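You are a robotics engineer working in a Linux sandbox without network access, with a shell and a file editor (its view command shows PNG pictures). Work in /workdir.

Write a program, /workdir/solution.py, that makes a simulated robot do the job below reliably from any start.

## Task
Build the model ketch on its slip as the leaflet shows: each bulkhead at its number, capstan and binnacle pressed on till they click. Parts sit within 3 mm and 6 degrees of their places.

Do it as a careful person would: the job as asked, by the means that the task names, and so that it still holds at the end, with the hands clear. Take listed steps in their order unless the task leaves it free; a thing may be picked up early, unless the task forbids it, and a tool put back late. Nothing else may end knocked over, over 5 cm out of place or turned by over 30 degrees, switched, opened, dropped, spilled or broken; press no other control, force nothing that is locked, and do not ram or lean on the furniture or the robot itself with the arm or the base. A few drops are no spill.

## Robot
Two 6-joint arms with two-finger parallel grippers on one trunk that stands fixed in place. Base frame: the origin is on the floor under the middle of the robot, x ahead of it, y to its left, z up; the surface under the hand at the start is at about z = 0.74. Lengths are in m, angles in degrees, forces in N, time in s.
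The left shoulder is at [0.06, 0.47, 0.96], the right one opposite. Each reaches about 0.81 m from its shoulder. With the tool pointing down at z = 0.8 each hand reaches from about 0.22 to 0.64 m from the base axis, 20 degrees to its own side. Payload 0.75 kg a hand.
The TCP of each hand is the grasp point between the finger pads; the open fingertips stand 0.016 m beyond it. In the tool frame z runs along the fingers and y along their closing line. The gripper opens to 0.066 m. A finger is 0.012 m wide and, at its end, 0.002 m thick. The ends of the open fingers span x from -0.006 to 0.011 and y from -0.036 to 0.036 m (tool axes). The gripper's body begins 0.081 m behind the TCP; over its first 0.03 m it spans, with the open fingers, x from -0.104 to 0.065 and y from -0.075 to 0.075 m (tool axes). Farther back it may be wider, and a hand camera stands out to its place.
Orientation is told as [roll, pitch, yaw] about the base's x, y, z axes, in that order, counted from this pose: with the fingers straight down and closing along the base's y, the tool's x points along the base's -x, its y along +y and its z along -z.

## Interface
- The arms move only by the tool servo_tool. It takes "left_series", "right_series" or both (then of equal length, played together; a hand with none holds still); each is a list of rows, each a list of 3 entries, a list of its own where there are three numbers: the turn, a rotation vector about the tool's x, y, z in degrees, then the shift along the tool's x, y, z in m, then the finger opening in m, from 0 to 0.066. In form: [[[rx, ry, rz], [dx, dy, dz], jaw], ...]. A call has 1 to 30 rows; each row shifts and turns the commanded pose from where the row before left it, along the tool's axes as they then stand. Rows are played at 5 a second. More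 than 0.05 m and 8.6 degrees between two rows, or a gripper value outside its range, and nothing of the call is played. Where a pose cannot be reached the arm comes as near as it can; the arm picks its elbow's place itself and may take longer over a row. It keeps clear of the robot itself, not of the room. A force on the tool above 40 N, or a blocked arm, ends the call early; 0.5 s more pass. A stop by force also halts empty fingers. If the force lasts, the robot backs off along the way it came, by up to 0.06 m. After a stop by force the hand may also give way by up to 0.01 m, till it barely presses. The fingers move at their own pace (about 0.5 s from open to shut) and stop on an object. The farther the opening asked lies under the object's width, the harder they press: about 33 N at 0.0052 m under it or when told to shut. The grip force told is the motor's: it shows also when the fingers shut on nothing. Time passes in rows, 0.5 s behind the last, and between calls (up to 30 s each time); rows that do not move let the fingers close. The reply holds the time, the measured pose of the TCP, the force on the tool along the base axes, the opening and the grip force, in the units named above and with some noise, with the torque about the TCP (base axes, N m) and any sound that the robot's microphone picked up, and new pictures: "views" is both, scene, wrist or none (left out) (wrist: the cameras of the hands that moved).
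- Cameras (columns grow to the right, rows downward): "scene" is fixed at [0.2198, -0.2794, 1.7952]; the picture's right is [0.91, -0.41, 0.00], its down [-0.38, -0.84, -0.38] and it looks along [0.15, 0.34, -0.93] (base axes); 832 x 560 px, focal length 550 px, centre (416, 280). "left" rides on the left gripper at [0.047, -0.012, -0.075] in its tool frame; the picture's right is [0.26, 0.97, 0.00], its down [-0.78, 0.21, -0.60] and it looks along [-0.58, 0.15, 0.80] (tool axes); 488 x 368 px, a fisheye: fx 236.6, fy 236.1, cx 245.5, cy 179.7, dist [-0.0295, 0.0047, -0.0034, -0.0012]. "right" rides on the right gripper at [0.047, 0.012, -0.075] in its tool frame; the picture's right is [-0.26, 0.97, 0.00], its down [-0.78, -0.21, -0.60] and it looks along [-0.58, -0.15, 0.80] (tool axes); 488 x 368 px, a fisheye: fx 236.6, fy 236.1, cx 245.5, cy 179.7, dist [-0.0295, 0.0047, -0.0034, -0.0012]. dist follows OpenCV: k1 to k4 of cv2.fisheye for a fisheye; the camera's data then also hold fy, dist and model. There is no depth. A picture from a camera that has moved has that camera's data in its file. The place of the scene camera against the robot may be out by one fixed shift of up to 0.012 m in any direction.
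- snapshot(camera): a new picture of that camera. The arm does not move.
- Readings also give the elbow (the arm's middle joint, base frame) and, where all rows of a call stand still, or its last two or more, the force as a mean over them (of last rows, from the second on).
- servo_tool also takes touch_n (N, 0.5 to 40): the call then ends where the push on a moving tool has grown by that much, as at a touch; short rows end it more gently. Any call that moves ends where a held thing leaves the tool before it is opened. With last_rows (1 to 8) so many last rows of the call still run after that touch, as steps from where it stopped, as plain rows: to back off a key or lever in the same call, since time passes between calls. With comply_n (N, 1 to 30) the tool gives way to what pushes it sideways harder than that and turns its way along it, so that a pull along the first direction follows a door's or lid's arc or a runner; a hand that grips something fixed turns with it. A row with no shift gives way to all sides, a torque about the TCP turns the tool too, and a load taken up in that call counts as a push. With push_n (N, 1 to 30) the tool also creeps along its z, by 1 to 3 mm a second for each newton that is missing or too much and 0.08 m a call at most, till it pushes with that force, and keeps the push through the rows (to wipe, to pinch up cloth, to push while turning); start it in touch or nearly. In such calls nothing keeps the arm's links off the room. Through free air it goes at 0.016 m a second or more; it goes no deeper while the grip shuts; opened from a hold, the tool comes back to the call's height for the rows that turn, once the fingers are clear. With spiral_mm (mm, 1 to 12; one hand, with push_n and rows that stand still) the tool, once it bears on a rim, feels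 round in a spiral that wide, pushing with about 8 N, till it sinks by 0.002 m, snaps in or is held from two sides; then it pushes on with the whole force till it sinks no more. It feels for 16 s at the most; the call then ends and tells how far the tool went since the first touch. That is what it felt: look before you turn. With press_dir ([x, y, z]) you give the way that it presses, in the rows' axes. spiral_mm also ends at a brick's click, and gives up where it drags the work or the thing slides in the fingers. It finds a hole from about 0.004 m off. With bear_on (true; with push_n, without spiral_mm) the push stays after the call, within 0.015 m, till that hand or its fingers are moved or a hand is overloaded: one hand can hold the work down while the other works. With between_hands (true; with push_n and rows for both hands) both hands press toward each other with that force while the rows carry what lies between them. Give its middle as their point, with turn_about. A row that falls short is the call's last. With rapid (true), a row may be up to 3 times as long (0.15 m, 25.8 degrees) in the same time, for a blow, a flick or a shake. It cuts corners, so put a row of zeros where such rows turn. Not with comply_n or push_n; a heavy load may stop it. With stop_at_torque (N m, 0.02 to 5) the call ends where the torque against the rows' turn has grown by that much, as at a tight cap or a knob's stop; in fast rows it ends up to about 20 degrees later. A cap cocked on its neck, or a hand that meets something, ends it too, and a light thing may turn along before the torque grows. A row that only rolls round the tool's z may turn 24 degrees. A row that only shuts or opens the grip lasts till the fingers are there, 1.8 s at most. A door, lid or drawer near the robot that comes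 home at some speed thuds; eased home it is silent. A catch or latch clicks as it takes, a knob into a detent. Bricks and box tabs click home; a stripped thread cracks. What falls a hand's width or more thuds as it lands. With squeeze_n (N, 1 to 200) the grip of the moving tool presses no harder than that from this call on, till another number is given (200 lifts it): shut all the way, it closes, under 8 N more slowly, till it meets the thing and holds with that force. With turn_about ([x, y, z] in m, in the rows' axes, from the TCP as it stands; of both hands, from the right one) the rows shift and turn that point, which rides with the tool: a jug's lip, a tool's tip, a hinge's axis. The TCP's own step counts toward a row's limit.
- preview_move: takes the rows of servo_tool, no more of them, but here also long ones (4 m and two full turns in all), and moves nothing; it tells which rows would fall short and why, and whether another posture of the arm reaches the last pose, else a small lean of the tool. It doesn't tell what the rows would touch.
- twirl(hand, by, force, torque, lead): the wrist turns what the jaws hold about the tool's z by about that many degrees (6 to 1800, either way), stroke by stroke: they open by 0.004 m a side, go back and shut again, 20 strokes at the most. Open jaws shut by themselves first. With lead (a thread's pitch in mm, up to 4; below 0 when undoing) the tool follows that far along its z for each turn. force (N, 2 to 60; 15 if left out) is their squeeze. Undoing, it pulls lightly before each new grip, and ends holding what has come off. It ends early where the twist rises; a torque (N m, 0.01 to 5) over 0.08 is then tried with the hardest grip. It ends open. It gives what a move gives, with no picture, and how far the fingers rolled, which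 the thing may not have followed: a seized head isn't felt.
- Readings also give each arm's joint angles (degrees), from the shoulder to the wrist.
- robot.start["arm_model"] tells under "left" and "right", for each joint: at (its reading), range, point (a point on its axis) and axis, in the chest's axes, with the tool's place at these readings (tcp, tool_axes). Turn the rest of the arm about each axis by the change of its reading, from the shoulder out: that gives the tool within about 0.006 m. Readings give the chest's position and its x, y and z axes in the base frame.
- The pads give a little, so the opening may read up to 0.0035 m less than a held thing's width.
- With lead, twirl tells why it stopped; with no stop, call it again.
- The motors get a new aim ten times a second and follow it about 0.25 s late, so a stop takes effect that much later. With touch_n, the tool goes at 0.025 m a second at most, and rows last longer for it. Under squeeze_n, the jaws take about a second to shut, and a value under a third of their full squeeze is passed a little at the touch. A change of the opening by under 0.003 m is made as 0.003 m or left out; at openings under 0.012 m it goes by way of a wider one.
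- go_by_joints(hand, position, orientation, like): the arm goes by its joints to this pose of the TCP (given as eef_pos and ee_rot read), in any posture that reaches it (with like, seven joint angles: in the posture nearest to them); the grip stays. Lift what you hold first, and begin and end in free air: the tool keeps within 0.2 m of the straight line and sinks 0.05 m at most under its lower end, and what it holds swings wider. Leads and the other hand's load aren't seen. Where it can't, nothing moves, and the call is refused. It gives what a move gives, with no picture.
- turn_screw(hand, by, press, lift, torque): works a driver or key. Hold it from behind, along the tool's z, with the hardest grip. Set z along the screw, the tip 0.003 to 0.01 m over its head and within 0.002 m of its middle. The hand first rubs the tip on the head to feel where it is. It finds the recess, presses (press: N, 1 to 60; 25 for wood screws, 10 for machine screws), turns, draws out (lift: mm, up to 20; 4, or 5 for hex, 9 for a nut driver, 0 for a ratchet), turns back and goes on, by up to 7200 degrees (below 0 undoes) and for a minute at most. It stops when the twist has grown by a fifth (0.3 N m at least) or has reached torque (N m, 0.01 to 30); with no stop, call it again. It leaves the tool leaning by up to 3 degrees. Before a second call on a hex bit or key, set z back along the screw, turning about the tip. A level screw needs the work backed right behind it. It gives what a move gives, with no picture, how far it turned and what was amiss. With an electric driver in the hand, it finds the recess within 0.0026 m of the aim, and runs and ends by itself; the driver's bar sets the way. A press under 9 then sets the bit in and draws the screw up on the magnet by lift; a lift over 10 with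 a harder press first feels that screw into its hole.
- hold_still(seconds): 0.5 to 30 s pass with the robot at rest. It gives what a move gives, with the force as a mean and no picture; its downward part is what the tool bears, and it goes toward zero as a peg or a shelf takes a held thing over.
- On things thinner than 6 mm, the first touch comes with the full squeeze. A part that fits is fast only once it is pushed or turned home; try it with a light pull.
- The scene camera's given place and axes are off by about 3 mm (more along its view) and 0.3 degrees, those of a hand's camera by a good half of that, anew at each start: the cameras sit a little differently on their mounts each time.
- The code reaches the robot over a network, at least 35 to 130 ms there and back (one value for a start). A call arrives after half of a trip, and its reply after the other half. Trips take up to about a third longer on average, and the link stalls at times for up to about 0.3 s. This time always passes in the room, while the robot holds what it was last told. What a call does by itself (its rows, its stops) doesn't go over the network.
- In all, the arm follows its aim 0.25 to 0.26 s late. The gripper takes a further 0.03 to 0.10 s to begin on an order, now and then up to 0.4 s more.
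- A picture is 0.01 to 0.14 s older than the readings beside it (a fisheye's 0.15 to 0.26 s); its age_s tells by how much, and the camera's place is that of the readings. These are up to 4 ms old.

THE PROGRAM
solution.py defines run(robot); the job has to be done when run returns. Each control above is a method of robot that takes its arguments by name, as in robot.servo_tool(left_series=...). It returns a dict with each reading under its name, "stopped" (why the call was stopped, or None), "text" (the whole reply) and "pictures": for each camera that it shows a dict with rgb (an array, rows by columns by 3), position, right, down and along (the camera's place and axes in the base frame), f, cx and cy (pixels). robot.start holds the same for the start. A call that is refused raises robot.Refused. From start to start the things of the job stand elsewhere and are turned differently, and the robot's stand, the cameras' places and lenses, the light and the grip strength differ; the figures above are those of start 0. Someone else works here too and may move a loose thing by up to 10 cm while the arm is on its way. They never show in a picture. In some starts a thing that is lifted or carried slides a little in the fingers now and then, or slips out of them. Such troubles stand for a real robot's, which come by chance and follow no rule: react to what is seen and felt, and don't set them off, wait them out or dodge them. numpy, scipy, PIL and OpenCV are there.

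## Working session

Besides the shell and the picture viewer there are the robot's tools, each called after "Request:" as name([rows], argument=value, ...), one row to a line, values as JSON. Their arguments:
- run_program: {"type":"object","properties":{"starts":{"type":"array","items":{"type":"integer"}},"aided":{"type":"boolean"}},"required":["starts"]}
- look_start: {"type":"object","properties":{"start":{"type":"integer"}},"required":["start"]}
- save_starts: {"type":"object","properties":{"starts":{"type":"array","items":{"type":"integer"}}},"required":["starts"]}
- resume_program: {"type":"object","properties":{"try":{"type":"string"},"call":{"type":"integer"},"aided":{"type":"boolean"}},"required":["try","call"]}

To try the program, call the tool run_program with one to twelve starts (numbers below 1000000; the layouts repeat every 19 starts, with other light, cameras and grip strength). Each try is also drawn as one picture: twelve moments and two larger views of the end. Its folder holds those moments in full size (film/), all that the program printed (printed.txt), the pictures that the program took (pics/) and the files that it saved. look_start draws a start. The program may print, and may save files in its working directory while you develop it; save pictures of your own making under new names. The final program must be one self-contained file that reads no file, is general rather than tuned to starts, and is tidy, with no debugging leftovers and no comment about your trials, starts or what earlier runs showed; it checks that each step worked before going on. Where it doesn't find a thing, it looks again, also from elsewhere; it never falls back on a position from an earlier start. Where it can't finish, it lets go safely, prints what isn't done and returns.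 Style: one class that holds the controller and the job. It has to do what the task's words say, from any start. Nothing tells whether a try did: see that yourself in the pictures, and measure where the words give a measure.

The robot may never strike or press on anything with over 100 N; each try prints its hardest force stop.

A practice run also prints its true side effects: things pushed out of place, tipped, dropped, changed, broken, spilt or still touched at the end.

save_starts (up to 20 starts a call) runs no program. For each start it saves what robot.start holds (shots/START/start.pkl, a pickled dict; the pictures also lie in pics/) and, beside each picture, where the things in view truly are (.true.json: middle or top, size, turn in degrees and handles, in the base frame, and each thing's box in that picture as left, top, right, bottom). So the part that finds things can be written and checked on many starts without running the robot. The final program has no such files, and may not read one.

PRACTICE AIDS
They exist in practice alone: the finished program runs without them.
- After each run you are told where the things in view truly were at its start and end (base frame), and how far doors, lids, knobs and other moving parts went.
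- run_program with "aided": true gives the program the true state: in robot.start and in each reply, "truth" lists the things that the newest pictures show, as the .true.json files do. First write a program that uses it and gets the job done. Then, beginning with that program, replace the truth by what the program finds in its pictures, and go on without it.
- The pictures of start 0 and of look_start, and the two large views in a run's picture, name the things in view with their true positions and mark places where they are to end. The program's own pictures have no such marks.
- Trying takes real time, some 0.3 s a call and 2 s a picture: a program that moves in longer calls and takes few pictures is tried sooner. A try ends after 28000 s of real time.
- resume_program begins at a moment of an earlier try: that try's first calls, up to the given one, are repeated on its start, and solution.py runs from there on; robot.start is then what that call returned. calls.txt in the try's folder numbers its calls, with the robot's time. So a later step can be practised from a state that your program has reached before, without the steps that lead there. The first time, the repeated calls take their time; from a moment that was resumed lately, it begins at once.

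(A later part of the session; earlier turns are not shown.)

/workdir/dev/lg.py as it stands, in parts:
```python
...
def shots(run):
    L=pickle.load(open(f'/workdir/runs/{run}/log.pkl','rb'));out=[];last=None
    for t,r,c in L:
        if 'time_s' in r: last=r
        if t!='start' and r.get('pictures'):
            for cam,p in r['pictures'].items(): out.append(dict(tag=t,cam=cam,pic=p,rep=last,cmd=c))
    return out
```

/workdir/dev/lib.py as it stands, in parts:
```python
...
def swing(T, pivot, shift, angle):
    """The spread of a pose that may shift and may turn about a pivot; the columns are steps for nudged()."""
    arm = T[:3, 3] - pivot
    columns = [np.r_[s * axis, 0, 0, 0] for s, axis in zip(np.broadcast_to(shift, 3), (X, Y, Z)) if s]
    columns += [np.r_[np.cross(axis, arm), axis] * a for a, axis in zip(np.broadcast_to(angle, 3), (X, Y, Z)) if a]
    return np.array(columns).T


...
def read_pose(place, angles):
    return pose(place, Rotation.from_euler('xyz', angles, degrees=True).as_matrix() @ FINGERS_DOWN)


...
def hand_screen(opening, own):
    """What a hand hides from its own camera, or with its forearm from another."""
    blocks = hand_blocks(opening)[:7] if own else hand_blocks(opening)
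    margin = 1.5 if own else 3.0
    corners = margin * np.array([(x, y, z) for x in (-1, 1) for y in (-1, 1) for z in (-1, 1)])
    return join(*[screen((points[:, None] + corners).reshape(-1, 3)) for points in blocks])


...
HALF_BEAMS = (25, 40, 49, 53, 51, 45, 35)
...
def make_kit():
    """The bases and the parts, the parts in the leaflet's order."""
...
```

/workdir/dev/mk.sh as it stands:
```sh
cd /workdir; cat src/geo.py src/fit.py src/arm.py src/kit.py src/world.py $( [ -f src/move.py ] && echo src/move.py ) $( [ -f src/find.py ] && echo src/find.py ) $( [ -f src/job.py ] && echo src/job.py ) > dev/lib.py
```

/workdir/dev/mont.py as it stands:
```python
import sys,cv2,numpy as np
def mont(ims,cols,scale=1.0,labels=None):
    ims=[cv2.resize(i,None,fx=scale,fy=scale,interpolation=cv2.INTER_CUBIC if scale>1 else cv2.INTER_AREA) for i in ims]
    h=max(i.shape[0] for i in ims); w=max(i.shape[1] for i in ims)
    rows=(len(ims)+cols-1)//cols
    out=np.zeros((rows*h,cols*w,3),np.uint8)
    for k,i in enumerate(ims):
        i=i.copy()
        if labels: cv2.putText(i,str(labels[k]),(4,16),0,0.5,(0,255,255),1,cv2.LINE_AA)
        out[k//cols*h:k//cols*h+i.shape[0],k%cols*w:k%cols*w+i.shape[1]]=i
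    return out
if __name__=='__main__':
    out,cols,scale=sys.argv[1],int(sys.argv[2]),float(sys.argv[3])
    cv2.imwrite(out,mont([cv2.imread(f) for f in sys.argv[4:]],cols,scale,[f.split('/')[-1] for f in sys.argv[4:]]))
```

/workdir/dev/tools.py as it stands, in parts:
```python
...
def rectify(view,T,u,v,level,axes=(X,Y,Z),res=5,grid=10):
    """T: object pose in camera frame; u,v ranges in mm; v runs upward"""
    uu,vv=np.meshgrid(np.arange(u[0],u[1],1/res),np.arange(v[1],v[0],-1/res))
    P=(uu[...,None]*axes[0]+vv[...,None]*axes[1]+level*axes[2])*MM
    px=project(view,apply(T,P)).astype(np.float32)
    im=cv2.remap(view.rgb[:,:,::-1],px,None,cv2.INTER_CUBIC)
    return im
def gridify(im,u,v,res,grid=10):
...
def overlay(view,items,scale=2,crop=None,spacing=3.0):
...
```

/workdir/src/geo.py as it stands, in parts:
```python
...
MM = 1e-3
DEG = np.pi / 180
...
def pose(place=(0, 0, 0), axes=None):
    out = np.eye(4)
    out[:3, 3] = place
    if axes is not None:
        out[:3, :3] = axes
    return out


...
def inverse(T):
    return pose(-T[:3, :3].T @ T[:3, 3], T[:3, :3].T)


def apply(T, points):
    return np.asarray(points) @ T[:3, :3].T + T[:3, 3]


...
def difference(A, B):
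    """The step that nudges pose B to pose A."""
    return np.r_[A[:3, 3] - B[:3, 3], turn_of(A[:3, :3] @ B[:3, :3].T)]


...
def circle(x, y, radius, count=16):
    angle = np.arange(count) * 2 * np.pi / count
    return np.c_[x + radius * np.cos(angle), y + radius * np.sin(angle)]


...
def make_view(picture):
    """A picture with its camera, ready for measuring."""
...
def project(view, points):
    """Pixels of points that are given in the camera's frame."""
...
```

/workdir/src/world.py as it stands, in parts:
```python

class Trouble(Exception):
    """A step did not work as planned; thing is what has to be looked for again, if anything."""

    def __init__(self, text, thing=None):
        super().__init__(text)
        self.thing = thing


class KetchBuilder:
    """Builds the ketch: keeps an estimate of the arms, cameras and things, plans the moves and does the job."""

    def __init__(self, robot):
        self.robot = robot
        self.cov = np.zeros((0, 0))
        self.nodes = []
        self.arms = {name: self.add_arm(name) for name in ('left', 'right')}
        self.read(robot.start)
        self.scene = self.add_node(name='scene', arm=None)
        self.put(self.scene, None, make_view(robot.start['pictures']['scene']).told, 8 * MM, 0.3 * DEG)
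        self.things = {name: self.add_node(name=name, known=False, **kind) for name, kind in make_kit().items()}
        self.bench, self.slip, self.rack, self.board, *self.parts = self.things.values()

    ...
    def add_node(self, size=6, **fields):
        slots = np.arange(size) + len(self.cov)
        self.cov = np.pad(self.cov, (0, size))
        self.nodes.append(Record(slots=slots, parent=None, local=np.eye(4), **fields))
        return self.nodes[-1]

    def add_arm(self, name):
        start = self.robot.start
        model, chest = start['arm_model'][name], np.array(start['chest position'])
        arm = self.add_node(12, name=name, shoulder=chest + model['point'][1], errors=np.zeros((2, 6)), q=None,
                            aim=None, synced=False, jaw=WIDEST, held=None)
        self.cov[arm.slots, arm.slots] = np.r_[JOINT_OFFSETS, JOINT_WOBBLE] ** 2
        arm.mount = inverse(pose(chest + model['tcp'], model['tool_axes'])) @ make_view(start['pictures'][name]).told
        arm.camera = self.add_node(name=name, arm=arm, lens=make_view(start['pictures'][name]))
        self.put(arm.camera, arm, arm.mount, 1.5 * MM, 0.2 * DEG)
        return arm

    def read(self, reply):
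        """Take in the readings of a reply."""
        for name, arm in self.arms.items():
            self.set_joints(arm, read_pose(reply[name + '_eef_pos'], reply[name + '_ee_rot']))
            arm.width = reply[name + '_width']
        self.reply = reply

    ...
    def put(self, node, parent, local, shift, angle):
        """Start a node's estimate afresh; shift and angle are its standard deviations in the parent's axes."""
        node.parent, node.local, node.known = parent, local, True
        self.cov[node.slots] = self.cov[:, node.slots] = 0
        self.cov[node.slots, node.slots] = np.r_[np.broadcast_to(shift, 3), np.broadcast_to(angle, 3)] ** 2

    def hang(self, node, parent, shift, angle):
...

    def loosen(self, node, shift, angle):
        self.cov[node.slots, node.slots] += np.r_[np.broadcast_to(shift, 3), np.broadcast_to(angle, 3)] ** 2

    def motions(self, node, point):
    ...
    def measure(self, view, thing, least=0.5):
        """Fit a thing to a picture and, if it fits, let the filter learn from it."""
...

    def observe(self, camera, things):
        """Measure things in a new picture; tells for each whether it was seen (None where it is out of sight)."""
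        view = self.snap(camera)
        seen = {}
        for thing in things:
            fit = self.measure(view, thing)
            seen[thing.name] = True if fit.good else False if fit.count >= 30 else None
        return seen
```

```bash
cd /workdir && sed -n '/^\[44\] grasp/,/^\[129\] grasp/p' runs/014_start7/steps.txt | cut -c1-190
```

```text
[44] grasp bulkhead 1 0 1 10 0.52 0.21
[46]    see left rack 0.74/364 ok 2.3mm 0.3deg
[46]    see left bulkhead 1 0.76/125 ok 0.3mm 0.1deg
[49]       step [ 0.75 -1.29 29.46] [-0.05 -0.29  0.1 ] lag 2.1 F [1.2, -2.1, 4.7] w 20.0
[50]       step [ 1.21 -0.37 26.  ] [ 0.   -0.41  0.12] lag 2.1 F [1.8, -1.4, 4.6] w 20.0
[51]       step [ 1.27  0.76 21.86] [ 0.05 -0.45  0.17] lag 1.4 F [1.5, -1.3, 4.8] w 20.0
[52]       step [ 0.05  0.74 19.6 ] [ 0.09 -0.44  0.4 ] lag 2.6 F [2.4, -0.2, 4.9] w 20.0
[53]       step [-0.38  0.82 17.72] [ 0.22 -0.43  0.42] lag 3.1 F [1.6, -0.3, 4.5] w 20.0
[54]       step [-0.16  1.12 14.19] [ 0.24 -0.34  0.58] lag 2.1 F [1.5, -0.2, 4.5] w 20.0
[55]       step [-1.47 -0.02 11.04] [ 0.3  -0.43  0.59] lag 1.8 F [1.4, -0.7, 5.2] w 20.0
[56]       step [-1.44 -0.25  8.1 ] [ 0.31 -0.26  0.47] lag 1.8 F [0.2, 0.1, 5.1] w 20.0
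[57]       step [-1.03  0.57  5.15] [ 0.34 -0.28  0.4 ] lag 1.9 F [-0.4, -0.5, 3.8] w 20.0
[58]       step [-1.73  0.74  0.92] [0.45 0.01 0.52] lag 0.5 F [-2.8, 1.4, 5.4] w 20.0
[59]       step [-2.05  0.98 -0.76] [0.55 0.12 0.56] lag 0.3 F [-5.1, 1.0, 4.1] w 20.0
[65]    see right slip 0.77/353 ok 2.5mm 0.2deg
[65]    see right bulkhead 1 0.72/119 ok 3.7mm 3.6deg
[66]    see left slip 0.83/404 ok 2.5mm 0.3deg
[66]    see left bulkhead 1 0.72/106 ok 0.5mm 1.9deg
[68]       step [ 0.61  0.44 64.11] [0.21 0.13 0.32] lag -2.5 F [0.8, -4.9, 3.3] w 4.7
[69]       step [-1.59  0.46 58.78] [0.41 0.3  0.37] lag -4.4 F [2.2, -6.9, 2.0] w 4.7
[70]       step [-0.47 -0.02 58.43] [0.22 0.1  0.42] lag -2.3 F [1.2, -4.6, 2.2] w 4.7
[71]       step [ 0.17 -0.24 57.56] [0.03 0.1  0.46] lag -0.7 F [0.9, -4.2, 2.9] w 4.7
[72]       step [ 0.4  -0.84 56.79] [-0.15  0.    0.51] lag 1.0 F [1.3, -2.9, 3.6] w 4.7
[73]       step [ 0.31 -0.23 55.4 ] [-0.14 -0.1   0.64] lag 2.1 F [1.5, -2.7, 4.4] w 4.7
[74]       step [ 0.24 -0.37 53.39] [-0.05 -0.01  0.58] lag 1.5 F [-0.9, -0.8, 3.7] w 4.7
[75]    see right slip 0.82/338 ok 0.5mm 0.1deg
[75]    see right bulkhead 1 0.68/158 ok 0.6mm 0.1deg
[76]    see left slip 0.85/398 ok 0.9mm 0.1deg
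[76]    see left bulkhead 1 0.76/103 ok 0.1mm 0.0deg
[76] over seat [  2.21   0.03 -52.45] [ 0.08 -1.03 -0.49]
[78]       step [-1.51 -0.4  64.48] [0.11 0.13 0.42] lag -2.2 F [1.5, -4.6, 4.4] w 4.7
[79]       step [-0.03 -0.07 60.88] [0.11 0.21 0.67] lag -2.3 F [1.1, -4.7, 3.4] w 4.7
[80]       step [-0.31  0.65 58.99] [0.11 0.2  0.61] lag -1.7 F [1.0, -5.7, 3.3] w 4.7
[81]       step [-0.39  0.73 58.58] [0.11 0.3  0.61] lag 0.4 F [-2.3, 3.9, 3.0] w 4.7
[82]       step [ 0.25  0.16 56.21] [0.1  0.19 0.53] lag 0.5 F [-0.5, 2.5, 3.9] w 4.7
[83]       step [ 0.7  -0.31 53.72] [0.1  0.19 0.55] lag 0.2 F [-0.3, 0.8, 3.8] w 4.7
[84]    see right slip 0.80/327 ok 0.5mm 0.0deg
[84]    see right bulkhead 1 0.63/160 ok 0.4mm 0.0deg
[85]    see left slip 0.86/457 ok 0.4mm 0.0deg
[85]    see left bulkhead 1 0.74/103 ok 0.1mm 0.0deg
[85] over seat [  1.65  -0.14 -53.17] [ 0.02 -1.24 -0.49]
[87]       step [-0.45 -1.26 68.74] [-0.04  0.02  0.37] lag 2.0 F [0.5, -3.0, 3.6] w 4.7
[88]       step [-0.67  0.3  63.72] [0.14 0.09 0.41] lag 0.5 F [2.3, -5.3, 3.7] w 4.7
[89]       step [ 1.    0.36 60.26] [ 0.04 -0.03  0.44] lag 0.5 F [-0.1, -3.6, 4.2] w 4.7
[90]       step [ 0.91  1.05 58.66] [ 0.05 -0.04  0.57] lag 1.4 F [-0.2, 0.5, 3.3] w 4.7
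[91]       step [ 1.44  0.8  56.78] [-0.03 -0.13  0.76] lag 2.0 F [0.3, -2.8, 4.2] w 4.7
[92]       step [-0.43  0.48 53.75] [ 0.17 -0.04  0.75] lag 1.5 F [-0.7, 2.5, 3.2] w 4.7
[93]    see right slip 0.78/332 ok 0.1mm 0.0deg
[93]    see right bulkhead 1 0.64/163 ok 0.2mm 0.0deg
[94]    see left slip 0.88/425 ok 0.4mm 0.1deg
[94]    see left bulkhead 1 0.72/103 ok 0.0mm 0.0deg
[94] over seat [  2.58  -0.69 -53.68] [-0.03 -0.96 -0.69]
[96]       step [-0.85  0.07 64.78] [0.29 0.1  0.24] lag -1.9 F [2.4, -5.4, 4.0] w 4.7
[97]       step [-0.32 -0.23 60.2 ] [0.27 0.17 0.22] lag -3.0 F [0.9, -5.3, 3.4] w 4.7
[98]       step [ 0.44  0.26 58.81] [0.28 0.06 0.34] lag -1.9 F [1.3, -5.0, 3.5] w 4.7
[99]       step [ 0.77 -0.03 57.74] [ 0.09 -0.04  0.4 ] lag -0.5 F [1.0, -4.4, 3.5] w 4.7
[100]       step [ 0.39  0.9  55.32] [0.2  0.06 0.46] lag -0.4 F [0.7, -4.4, 3.5] w 4.7
[101]       step [ 0.7   0.68 55.14] [ 0.11 -0.04  0.53] lag 0.7 F [1.2, -3.0, 3.7] w 4.7
[102]       step [ 0.71  0.54 54.95] [ 0.02 -0.04  0.6 ] lag 1.7 F [0.3, 0.5, 4.3] w 4.7
[103]       step [ 0.12  0.36 54.25] [ 0.03 -0.04  0.61] lag 1.9 F [0.8, -0.6, 4.1] w 4.7
[104]    see right slip 0.79/333 ok 0.1mm 0.0deg
[104]    see right bulkhead 1 0.66/161 ok 0.3mm 0.1deg
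[105]    see left slip 0.86/403 ok 0.4mm 0.1deg
[105]    see left bulkhead 1 0.72/103 ok 0.0mm 0.0deg
[105] over seat [  2.31  -0.75 -53.64] [ 0.07 -0.95 -0.55]
[106]       step [ 0.06  0.39 50.48] [0.23 0.08 0.58] lag 1.2 F [-1.5, 4.3, 3.0] w 4.7
[107]       step [ 0.64 -1.11 48.34] [-0.05 -0.02  0.5 ] lag 2.1 F [0.2, -1.0, 3.7] w 4.7
[108]       step [ 0.84 -0.47 46.95] [-0.04 -0.12  0.73] lag 3.7 F [1.9, -2.2, 3.7] w 4.7
[109]       step [ 0.29  0.23 43.36] [-0.03 -0.13  0.78] lag 3.0 F [1.1, -3.6, 3.8] w 4.7
[110]       step [ 0.45  0.51 40.68] [-0.12 -0.14  0.78] lag 3.3 F [2.1, -2.1, 3.8] w 4.7
[111]       step [ 0.67  0.63 37.57] [ 0.08 -0.15  0.87] lag 3.3 F [0.1, 1.1, 3.8] w 4.7
[112]       step [ 0.46  0.03 34.31] [-0.1  -0.16  0.84] lag 3.0 F [2.4, -2.2, 4.5] w 4.7
[113]       step [ 0.58  0.4  32.53] [-0.1  -0.27  0.87] lag 4.2 F [1.1, -2.4, 5.1] w 4.7
[114]       step [ 0.83  0.78 27.61] [ 0.19 -0.19  0.9 ] lag 2.3 F [-0.4, 1.6, 4.1] w 4.7
[115]       step [ 0.59  0.23 25.25] [ 0.01 -0.29  0.97] lag 2.9 F [0.5, -0.2, 4.2] w 4.7
[116]       step [ 0.01 -0.36 23.24] [ 0.12 -0.29  1.01] lag 3.9 F [0.2, 1.9, 3.4] w 4.7
[117]       step [ 0.59 -0.44 20.5 ] [-0.07 -0.4   0.99] lag 4.1 F [1.8, -2.7, 3.7] w 4.7
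[118]       step [ 0.24 -0.22 17.01] [-0.05 -0.41  1.12] lag 3.6 F [2.3, -1.6, 5.0] w 4.7
[119]       step [ 0.6  -0.32 14.65] [-0.06 -0.53  0.96] lag 4.2 F [3.0, -4.5, 4.7] w 4.7
[120]       step [ 0.54 -0.5  12.58] [-0.14 -0.63  1.05] lag 5.1 F [2.8, -2.6, 5.4] w 4.7
[121]       step [ 0.7  -0.07  9.51] [-0.14 -0.65  0.99] lag 5.0 F [2.7, -2.4, 5.7] w 4.7
[122]       step [ 0.77 -0.2   5.93] [-0.13 -0.66  1.02] lag 4.4 F [3.8, -5.0, 5.4] w 4.7
[123]       step [ 0.91 -0.37  4.87] [-0.23 -0.77  0.91] lag 6.3 F [2.6, -5.8, 7.5] w 4.7
[123] lowered to 4.87
[124]    see right slip 0.76/373 ok 0.5mm 0.1deg
[124]    see right bulkhead 1 0.81/116 ok 0.6mm 0.0deg
[128]    see right slip 0.77/342 ok 0.1mm 0.1deg
[128]    see right bulkhead 1 0.79/146 ok 2.4mm 2.5deg
[129]    see left slip 0.87/396 ok 0.7mm 0.1deg
[129]    see left bulkhead 1 0.84/130 ok 3.0mm 2.7deg
[129] seated [-0.54 -0.44 -0.55] [-0.43  0.28  0.12]
[129] grasp bulkhead 2 0 0 32 0.44 0.11
```

```bash
cd /workdir && sed -n '/^\[180\] over/,$p' runs/014_start7/steps.txt | cut -c1-190 | head -120; ls runs/014_start7 runs/014_start7/pics | head -40
```

```text
[180] over seat [ -1.36  -0.2  -54.62] [ 0.19  1.14 -0.43]
[182]       step [-1.25 -0.05 66.49] [ 0.2  -0.    0.28] lag -0.2 F [2.0, -3.9, 3.7] w 4.7
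[183]       step [ 0.49 -1.58 65.38] [-0.09 -0.21  0.44] lag 2.1 F [0.1, -2.5, 4.6] w 4.7
[184]       step [ 0.27 -0.48 62.18] [ 0.01 -0.23  0.41] lag 2.4 F [0.9, -3.0, 5.1] w 4.7
[185]       step [-0.2   0.64 58.86] [ 0.02 -0.15  0.46] lag 2.6 F [1.8, -2.9, 3.7] w 4.7
[186]       step [ 0.53  0.41 56.9 ] [ 0.03 -0.26  0.48] lag 3.1 F [0.8, -3.1, 5.0] w 4.7
[187]       step [ 0.49  0.47 54.92] [-0.06 -0.27  0.49] lag 3.6 F [0.4, -2.1, 4.0] w 4.7
[188]       step [ 0.51  0.97 53.22] [-0.05 -0.27  0.61] lag 2.8 F [0.5, -2.1, 3.8] w 4.7
[189]    see right slip 0.73/288 ok 0.1mm 0.0deg
[189]    see right bulkhead 2 0.70/139 ok 0.3mm 0.1deg
[190]    see left slip 0.78/563 ok 0.3mm 0.0deg
[190]    see left bulkhead 2 0.47/15 BAD 0.0mm 0.1deg
[190] over seat [ -1.17  -1.17 -53.53] [ 0.09  1.25 -0.7 ]
[191]       step [ 0.39  0.9  49.95] [-0.   -0.17  0.77] lag 2.5 F [0.6, 0.0, 3.7] w 4.7
[192]       step [ 0.34  0.94 45.92] [ 0.2  -0.08  0.85] lag 1.5 F [-0.2, 2.6, 3.4] w 4.7
[193]       step [ 0.51  0.1  42.87] [ 0.12 -0.18  0.96] lag 1.4 F [-0.1, -0.3, 4.3] w 4.7
[194]       step [ 0.19 -0.9  40.93] [-0.06 -0.29  0.93] lag 2.5 F [1.0, -2.9, 4.4] w 4.7
[195]       step [-1.14 -0.29 37.34] [-0.05 -0.32  0.79] lag 1.8 F [1.7, -4.1, 4.9] w 4.7
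[196]       step [-1.36 -0.26 34.87] [-0.14 -0.33  0.7 ] lag 2.3 F [0.8, -3.0, 5.1] w 4.7
[197]       step [-1.31 -0.19 32.06] [-0.04 -0.25  0.64] lag 2.5 F [-0.5, -0.4, 3.7] w 4.7
[198]       step [ 0.26 -0.35 28.51] [-0.03 -0.36  0.78] lag 2.0 F [-0.4, -2.1, 4.7] w 4.7
[199]       step [ 0.54 -0.23 26.34] [-0.13 -0.38  0.68] lag 2.8 F [0.2, -3.0, 4.5] w 4.7
[200]       step [ 0.58 -0.23 24.05] [-0.12 -0.38  0.8 ] lag 3.5 F [0.4, -2.9, 4.6] w 4.7
[201]       step [ 0.64 -0.33 21.9 ] [-0.2  -0.5   0.81] lag 4.3 F [2.4, -4.2, 5.1] w 4.7
[202]       step [ 0.41 -0.35 19.42] [-0.29 -0.51  0.81] lag 4.8 F [1.2, -3.8, 4.5] w 4.7
[203]       step [ 0.68 -0.29 16.44] [-0.28 -0.52  0.84] lag 4.8 F [1.3, -4.6, 4.7] w 4.7
[204]       step [ 0.83 -0.11 14.82] [-0.37 -0.74  0.76] lag 6.1 F [1.8, -4.0, 4.5] w 4.7
[204] lowered to 14.82
[205]    see right slip 0.71/255 ok 0.3mm 0.0deg
[205]    see right bulkhead 2 0.55/106 ok 0.5mm 0.2deg
[209]    see right slip 0.72/261 ok 0.1mm 0.1deg
[209]    see right bulkhead 2 0.11/123 BAD 0.7mm 1.2deg
[210]    see left slip 0.77/494 ok 0.9mm 0.1deg
[210]    see left bulkhead 2 0.62/56 ok 0.8mm 2.1deg
[210] seated [ -0.82  -0.32 -14.33] [-0.92 -1.23  0.97]
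[210] grasp bulkhead 3 0 1 36 1.06 0.65
[213]    see left rack 0.70/315 ok 3.2mm 0.3deg
[213]    see left bulkhead 3 0.76/85 ok 0.3mm 0.3deg
[216]       step [ 0.64 -0.36 31.63] [-0.14 -0.22  0.15] lag 4.0 F [2.1, -2.2, 4.9] w 19.8
[217]       step [-0.18 -0.19 26.83] [-0.18 -0.27  0.11] lag 2.6 F [1.7, -1.5, 4.9] w 19.8
[218]       step [ 1.23 -0.85 24.16] [-0.05 -0.29  0.04] lag 3.4 F [0.9, -0.4, 4.8] w 19.8
[219]       step [-0.18  0.01 20.34] [ 0.01 -0.32  0.08] lag 3.0 F [0.5, -2.3, 5.2] w 19.8
[220]       step [-0.15  0.59 16.92] [ 0.04 -0.25  0.26] lag 2.0 F [-0.1, -0.4, 4.8] w 19.8
[221]       step [ 0.07  0.47 14.67] [ 0.09 -0.34  0.54] lag 2.2 F [1.0, -1.0, 5.2] w 19.8
[222]       step [-0.13  0.56 14.38] [ 0.08 -0.26  0.49] lag 2.6 F [1.7, 0.2, 4.9] w 19.8
[223]       step [-0.72 -0.2  11.74] [ 0.13 -0.36  0.47] lag 2.9 F [1.9, -0.9, 5.5] w 19.8
[224]       step [-0.77 -0.26  7.34] [ 0.17 -0.29  0.55] lag 1.4 F [0.7, 1.6, 6.3] w 19.8
[225]       step [-0.56 -0.02  3.91] [ 0.3  -0.22  0.43] lag 0.8 F [-0.6, -0.4, 5.2] w 19.8
[226]       step [-0.43 -0.2   0.78] [ 0.34 -0.24  0.45] lag 0.6 F [-0.1, 1.0, 5.2] w 19.8
[227]       step [ 0.17  0.49 -0.12] [ 0.37 -0.34  0.32] lag 1.0 F [-1.1, -0.9, 5.2] w 19.8
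[233]    see right slip 0.78/378 ok 2.6mm 0.2deg
[233]    see right bulkhead 3 0.27/142 BAD 6.3mm 5.0deg
[234]    see left slip 0.80/537 ok 1.2mm 0.2deg
[234]    see left bulkhead 3 0.44/29 BAD 0.4mm 0.6deg
[236]       step [ 0.24 -1.33 68.96] [0.03 0.02 0.42] lag 2.2 F [0.3, -1.7, 5.1] w 4.7
[237]       step [-1.    0.93 63.85] [0.31 0.08 0.42] lag 0.5 F [0.1, -3.9, 3.2] w 4.7
[238]       step [-0.18  0.03 61.95] [ 0.04 -0.04  0.43] lag 2.0 F [0.5, -3.4, 3.2] w 4.7
[239]       step [ 0.39  0.02 58.67] [ 0.14 -0.06  0.5 ] lag 2.2 F [-0.1, -1.9, 4.5] w 4.7
[240]       step [ 0.88 -0.16 56.52] [-0.03 -0.07  0.54] lag 2.5 F [0.5, -2.2, 4.3] w 4.7
[241]       step [ 0.66 -0.02 54.37] [-0.19 -0.08  0.58] lag 2.8 F [0.6, -3.7, 6.2] w 4.7
[242]    see right slip 0.75/296 ok 0.2mm 0.0deg
[242]    see right bulkhead 3 0.35/130 BAD 4.5mm 5.5deg
[243]    see left slip 0.73/563 ok 0.5mm 0.1deg
[243]    see left bulkhead 3 0.46/34 BAD 0.3mm 0.6deg
[243] over seat [ -1.34   0.16 -54.77] [ 0.22  1.17 -0.62]
[245]       step [ 0.37 -1.2  69.02] [-0.17  0.1   0.31] lag 2.2 F [0.1, -2.6, 4.7] w 4.7
[246]       step [ 0.93  0.88 64.88] [-0.08  0.05  0.32] lag 1.5 F [0.3, -2.2, 4.0] w 4.7
[247]       step [ 0.25 -0.1  63.03] [-0.16 -0.05  0.41] lag 3.1 F [0.8, -4.1, 4.3] w 4.7
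[248]       step [ 0.38 -0.45 60.18] [-0.24 -0.07  0.4 ] lag 3.7 F [0.5, -2.7, 4.0] w 4.7
[249]       step [ 0.35 -0.43 58.24] [-0.4  -0.17  0.55] lag 4.2 F [0.7, -2.2, 4.9] w 4.7
[250]       step [ 0.12 -0.07 55.24] [-0.39 -0.09  0.58] lag 3.7 F [0.4, -3.4, 4.7] w 4.7
[251]       step [-0.06  0.01 54.08] [-0.38 -0.2   0.59] lag 3.8 F [0.7, -4.6, 4.3] w 4.7
[252]    see right slip 0.77/257 ok 0.2mm 0.0deg
[252]    see right bulkhead 3 0.40/122 BAD 4.3mm 7.0deg
[253]    see left slip 0.75/540 ok 0.4mm 0.1deg
[253]    see left bulkhead 3 0.46/31 BAD 0.4mm 0.6deg
[253] over seat [ -0.45  -0.11 -54.04] [ 0.44  1.25 -0.5 ]
[255]       step [-0.49  1.36 67.88] [0.02 0.06 0.51] lag 1.1 F [-0.1, -3.0, 4.2] w 4.7
[256]       step [-0.32 -1.04 66.26] [-0.16 -0.05  0.45] lag 2.9 F [-1.7, -1.6, 7.4] w 4.7
[257]       step [-0.32 -2.34 66.22] [-0.34 -0.15  0.37] lag 6.3 F [-3.5, -3.8, 13.5] w 4.7
[257] Traceback (most recent call last):
  File "solution.py", line 1285, in run
    try: main(d)
         ~~~~^^^
  File "solution.py", line 1297, in main
    for p in d.parts[:3]: d.mount(p)
                          ~~~~~~~^^^
  File "solution.py", line 1202, in mount
    self.fit(arms[a], part)
    ~~~~~~~~^^^^^^^^^^^^^^^
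  File "solution.py", line 1173, in fit
    self.close_in(arm, part, self.seat(part) @ turned, part.entry + 4 * MM)
    ~~~~~~~~~~~~~^^^^^^^^^^^^^^^^^^^^^^^^^^^^^^^^^^^^^^^^^^^^^^^^^^^^^^^^^^
  File "solution.py", line 1013, in close_in
    raise Trouble(f'the {arm.name} hand met something on its way down')
<run_path>.Trouble: the left hand met something on its way down

[257] calls 257 pictures 44 sim 326 real 379 cpu 26
runs/014_start7:
calls.txt
film
film.png
log.txt
pics
printed.txt
shots.pkl
solution.py
steps.txt

runs/014_start7/pics:
000_left.json
000_left.png
000_right.json
000_right.png
000_scene.json
000_scene.png
006_scene.json
006_scene.png
009_right.json
009_right.png
013_right.json
013_right.png
017_left.json
017_left.png
021_left.json
021_left.png
023_left.json
023_left.png
026_left.json
026_left.png
032_left.json
032_left.png
058_left.json
058_left.png
061_left.json
061_left.png
083_right.json
083_right.png
```

```bash
cd /workdir && cat dev/lg.py && cat > /tmp/a.py <<'E'
import sys; sys.path[:0]=['/workdir/dev']
from tools import *
for run in ('005_start7','005_start0'):
    L=pickle.load(open(f'/workdir/runs/{run}/log.pkl','rb')); d=L[0][1]
    for h in('left','right'):
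        am=d['arm_model'][h]; T0=pose(np.array(am['tcp'])+d['chest position'],np.array(am['tool_axes']))
        R0=read_pose(d[h+'_eef_pos'],d[h+'_ee_rot']); x=difference(T0,R0); print(run,h,'model-read',x[:3]/MM,x[3:]/DEG)
        M=inverse(T0)@make_view(d['pictures'][h]).told; print(M[:3,3]/MM)
        for s in [s for s in shots(run) if s['cam']==h][:6]:
            r=s['rep']; M2=inverse(read_pose(r[h+'_eef_pos'],r[h+'_ee_rot']))@make_view(s['pic']).told; x=difference(M2,M); print('   ',x[:3]/MM,x[3:]/DEG)
E
python3 /tmp/a.py; sed -n 75,80p runs/014_start7/calls.txt | cut -c1-200
```

```text
import pickle,numpy as np,cv2,sys
def shots(run):
    L=pickle.load(open(f'/workdir/runs/{run}/log.pkl','rb'));out=[];last=None
    for t,r,c in L:
        if 'time_s' in r: last=r
        if t!='start' and r.get('pictures'):
            for cam,p in r['pictures'].items(): out.append(dict(tag=t,cam=cam,pic=p,rep=last,cmd=c))
    return out
005_start7 left model-read [-0.1  0.1 -0.1] [ 0.001 -1.01  -0.048]
[ 46.519 -12.01  -75.9  ]
    [ 1.333 -0.138  0.805] [-0.011 -0.985  0.012]
    [ 1.371 -0.298  1.08 ] [-0.022 -1.055  0.013]
    [ 1.071 -0.069  0.859] [ 0.041 -0.989 -0.033]
    [ 1.371 -0.368  0.959] [-0.018 -1.015  0.026]
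    [1.114 0.302 0.682] [ 0.057 -1.044  0.037]
    [ 1.463 -0.397  0.822] [-0.014 -1.061  0.04 ]
005_start7 right model-read [-0.1 -0.1 -0.1] [-0.035 -1.004 -0.032]
[ 46.314  12.936 -76.632]
    [ 1.661 -0.038  1.299] [ 0.016 -1.004 -0.003]
    [1.585 0.033 1.707] [ 0.033 -1.061  0.049]
    [1.581 0.139 1.107] [ 0.04  -0.974  0.034]
    [ 1.212 -0.293  1.169] [-0.052 -0.992  0.007]
    [ 1.265 -0.377  1.252] [-0.026 -1.014 -0.045]
    [ 1.466 -0.077  1.253] [-0.03  -0.958 -0.037]
005_start0 left model-read [-0.2  0.1  0.1] [ 0.025 -1.359  0.006]
[ 44.906 -13.143 -76.096]
    [2.217 0.368 1.221] [-0.014 -1.357  0.044]
    [2.134 0.3   1.353] [ 0.062 -1.359  0.049]
    [1.837 0.188 1.295] [ 0.035 -1.352  0.019]
    [1.977 0.472 0.947] [-0.012 -1.261  0.029]
    [2.046 0.228 1.299] [ 0.079 -1.321  0.049]
    [2.262 0.722 1.14 ] [ 0.114 -1.334  0.056]
005_start0 right model-read [-0.1  0.2  0.1] [-0.008 -0.621  0.033]
[ 45.97   11.887 -75.81 ]
    [1.15  0.084 0.295] [ 0.024 -0.694  0.08 ]
    [1.168 0.02  0.538] [ 0.001 -0.725 -0.001]
    [1.189 0.054 0.402] [ 0.017 -0.721  0.042]
    [0.917 0.078 0.426] [ 0.065 -0.679  0.038]
    [1.102 0.145 0.375] [ 0.085 -0.665  0.088]
    [ 0.81  -0.092  0.4  ] [-0.029 -0.652  0.041]
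75 138.9 s snapshot
76 139.1 s snapshot
77 141.6 s servo_tool
78 142.3 s servo_tool
79 143.1 s servo_tool
80 143.9 s servo_tool
```

```bash
cd /workdir && cat >> dev/tools.py <<'E'
KIT=None
def load(run):
    import glob
    global KIT
    KIT=KIT or make_kit()
    out=[]
    for s in pickle.load(open(glob.glob(f'/workdir/runs/{run:03d}_*')[0]+'/shots.pkl','rb')):
        v=Record(**s); v.smooth=cv2.GaussianBlur(v.rgb.astype(np.float32),(0,0),.6)
        v.screens=[(hand_screen(w,n==v.cam),T) for n,(w,T,_) in getattr(v,'hands',{}).items()]; out.append(v)
    return out
def show(v,names,size=200,scale=3,dots=True,centre=None):
    items=[(KIT[n]['shape'],v.poses[n]) for n in names if n in v.poses]
    n=centre or names[0]; c=project(v,apply(v.poses[n],KIT[n]['solid'].centre)); h,w=v.rgb.shape[:2]
    x0=int(np.clip(c[0]-size/2,0,w-size)); y0=int(np.clip(c[1]-size/2,0,h-size))
    im=overlay(v,items if dots else [],scale,(x0,y0,x0+size,y0+size)).copy(); cv2.putText(im,f'{v.n} {v.cam}',(4,14),0,.5,(0,255,255),1,cv2.LINE_AA); return im
def grid(ims,cols,path):
    h=max(i.shape[0] for i in ims); w=max(i.shape[1] for i in ims); rows=-(-len(ims)//cols); o=np.zeros((rows*h,cols*w,3),np.uint8)
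    for k,i in enumerate(ims): o[k//cols*h:k//cols*h+i.shape[0],k%cols*w:k%cols*w+i.shape[1]]=i
    cv2.imwrite(path,o)
E
cat > /tmp/a.py <<'E'
import sys; sys.path[:0]=['/workdir/dev']
from tools import *
S={v.n:v for v in load(14)}
grid([show(S[n],[b,'slip'],250,2) for n,b in((75,'bulkhead 1'),(76,'bulkhead 1'),(189,'bulkhead 2'),(190,'bulkhead 2'),(252,'bulkhead 3'),(253,'bulkhead 3'))],3,'v/a.png')
E
python3 /tmp/a.py
```

```text
(no output)
```

View /workdir/v/a.png

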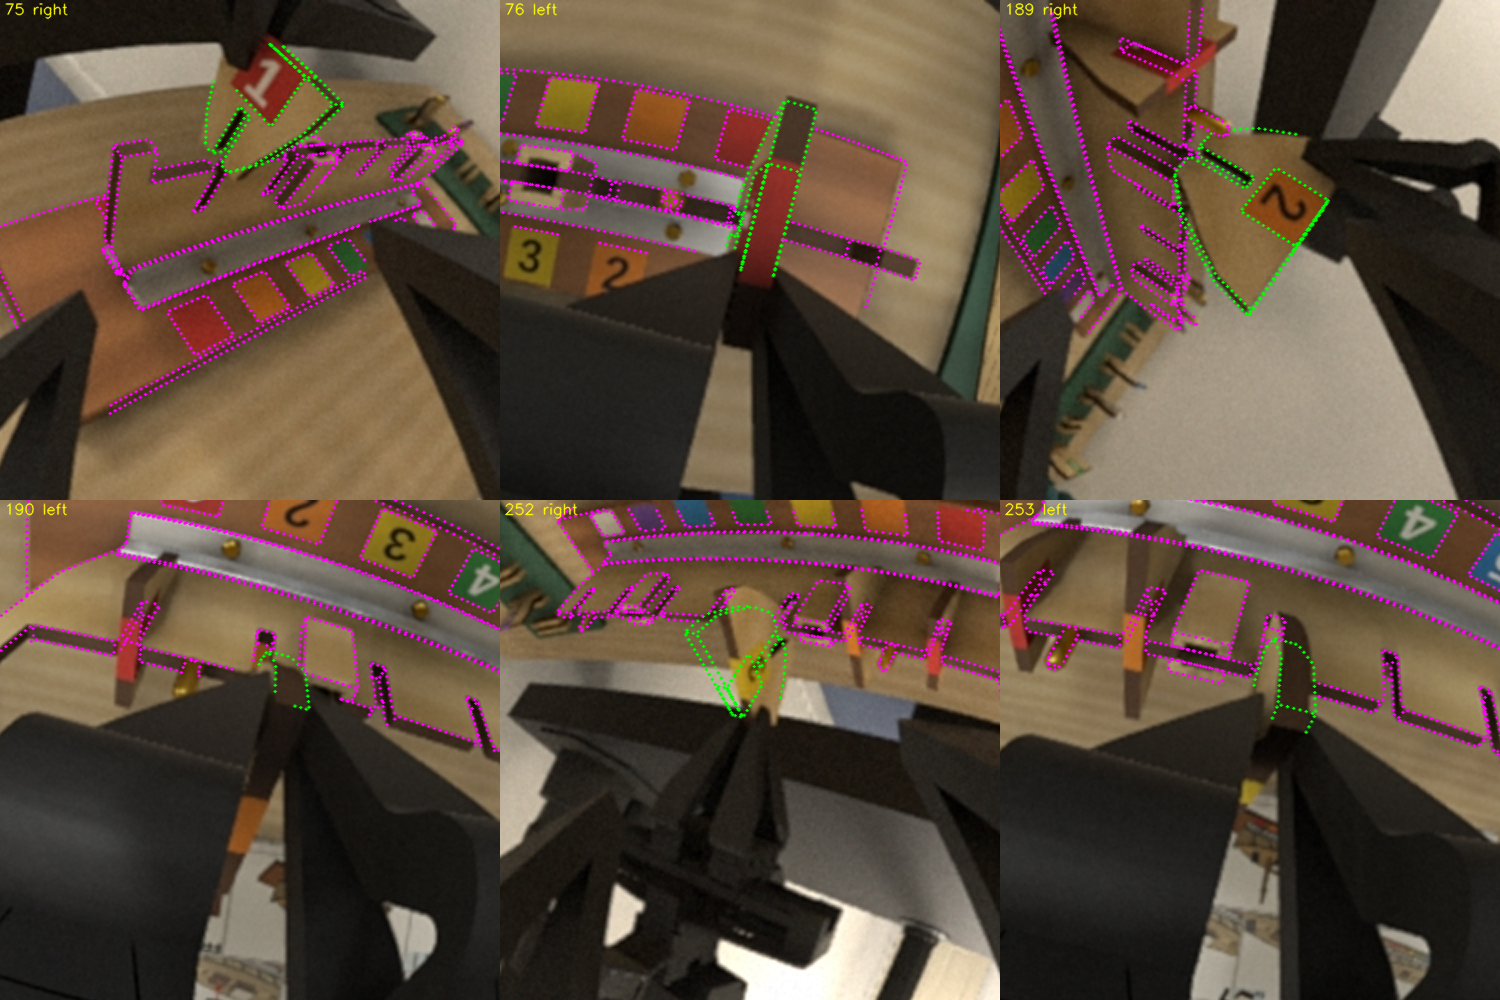

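```bash
cd /workdir
python3 - <<'E'
import re
p='src/world.py'; s=open(p).read()
a=s.index('class Trouble'); b=s.index('class KetchBuilder')
s=s[:a]+s[b:]
s=s.replace("""        arm.mount = inverse(pose(chest + model['tcp'], model['tool_axes'])) @ make_view(start['pictures'][name]).told
        arm.camera = self.add_node(name=name, arm=arm, lens=make_view(start['pictures'][name]))
""","""        lens = make_view(start['pictures'][name])
        arm.mount = inverse(read_pose(start[name + '_eef_pos'], start[name + '_ee_rot'])) @ lens.told
        arm.camera = self.add_node(name=name, arm=arm, lens=lens)
""")
s=s.replace("self.add_node(name=name, known=False, **kind)","self.add_node(name=name, known=False, lost=True, home=None, clicked=False, **kind)\n                       ")
s=s.replace("                        for name, kind in make_kit","                       for name, kind in make_kit")
s=s.replace("""        node.parent, node.local, node.known = parent, local, True
        self.cov[node.slots] = self.cov[:, node.slots] = 0
        self.cov[node.slots, node.slots] = np.r_[np.broadcast_to(shift, 3), np.broadcast_to(angle, 3)] ** 2
""","""        node.parent, node.local, node.known, node.lost = parent, local, True, False
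        self.cov[node.slots] = self.cov[:, node.slots] = 0
        self.loosen(node, shift, angle)
""")
s=s.replace("""    def loosen(self, node, shift, angle):
        self.cov[node.slots, node.slots] += np.r_[np.broadcast_to(shift, 3), np.broadcast_to(angle, 3)] ** 2
""","""    def loosen(self, node, shift, angle, pivot=None):
        \"\"\"Allow that the node has shifted, and turned about a point of its parent; a round thing's spin never shows.\"\"\"
        spread = swing(node.local, node.local[:3, 3] if pivot is None else pivot, shift, angle)
        if len(getattr(node, 'turns', ())) > 2:
            spread[3:] -= np.outer(node.local[:3, 2], node.local[:3, 2] @ spread[3:])
        self.cov[np.ix_(node.slots, node.slots)] += spread @ spread.T
""")
a=s.index('    def observe(')
s=s[:a]+'''    def observe(self, view, *things):
        """Measure things and what they stand on; tells whether the last was seen (None where it is out of sight)."""
        chain = []
        for thing in things:
            line = []
            while thing is not None and not hasattr(thing, 'shoulder'):
                line, thing = [thing] + line, thing.parent
            chain += [link for link in line if not any(link is other for other in chain)]
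        fits = {thing.name: self.measure(view, thing) for thing in chain}
        fit = fits[things[-1].name]
        return True if fit.good else False if fit.count >= 30 else None
'''
open(p,'w').write(s)
p='src/move.py'; s=open(p).read()
s=s.replace('raise Trouble(','raise RuntimeError(')
open(p,'w').write(s)
E
cat > /tmp/a.py <<'E'
import sys; sys.path[:0]=['/workdir/dev']
from tools import *
S={v.n:v for v in load(14)}
ims=[]
for n,b in((65,'bulkhead 1'),(75,'bulkhead 1'),(160,'bulkhead 2'),(189,'bulkhead 2')):
    v=S[n]; T=v.poses[b]; face=3.1*np.sign(inverse(T)[0,3])
    im=gridify(rectify(v,T,(-50,50),(-10,60),face,(Y,Z,X),7),(-50,50),(-10,60),7)
    beam=HALF_BEAMS[int(b[-1])-1]
    side=np.array([(3.1, 24), (3.1, 0), (0.3 * beam, 0), (0.6 * beam, 11.6), (0.924 * beam, 34.7), (beam, 50)])
    for sg in(1,-1):
        for y,z in side: cv2.circle(im,(int((sg*y+50)*7),int((60-z)*7)),3,(0,255,0),-1)
    ims.append(im)
grid(ims,2,'v/a.png')
E
sh dev/mk.sh; python3 /tmp/a.py
```

```text
(no output)
```

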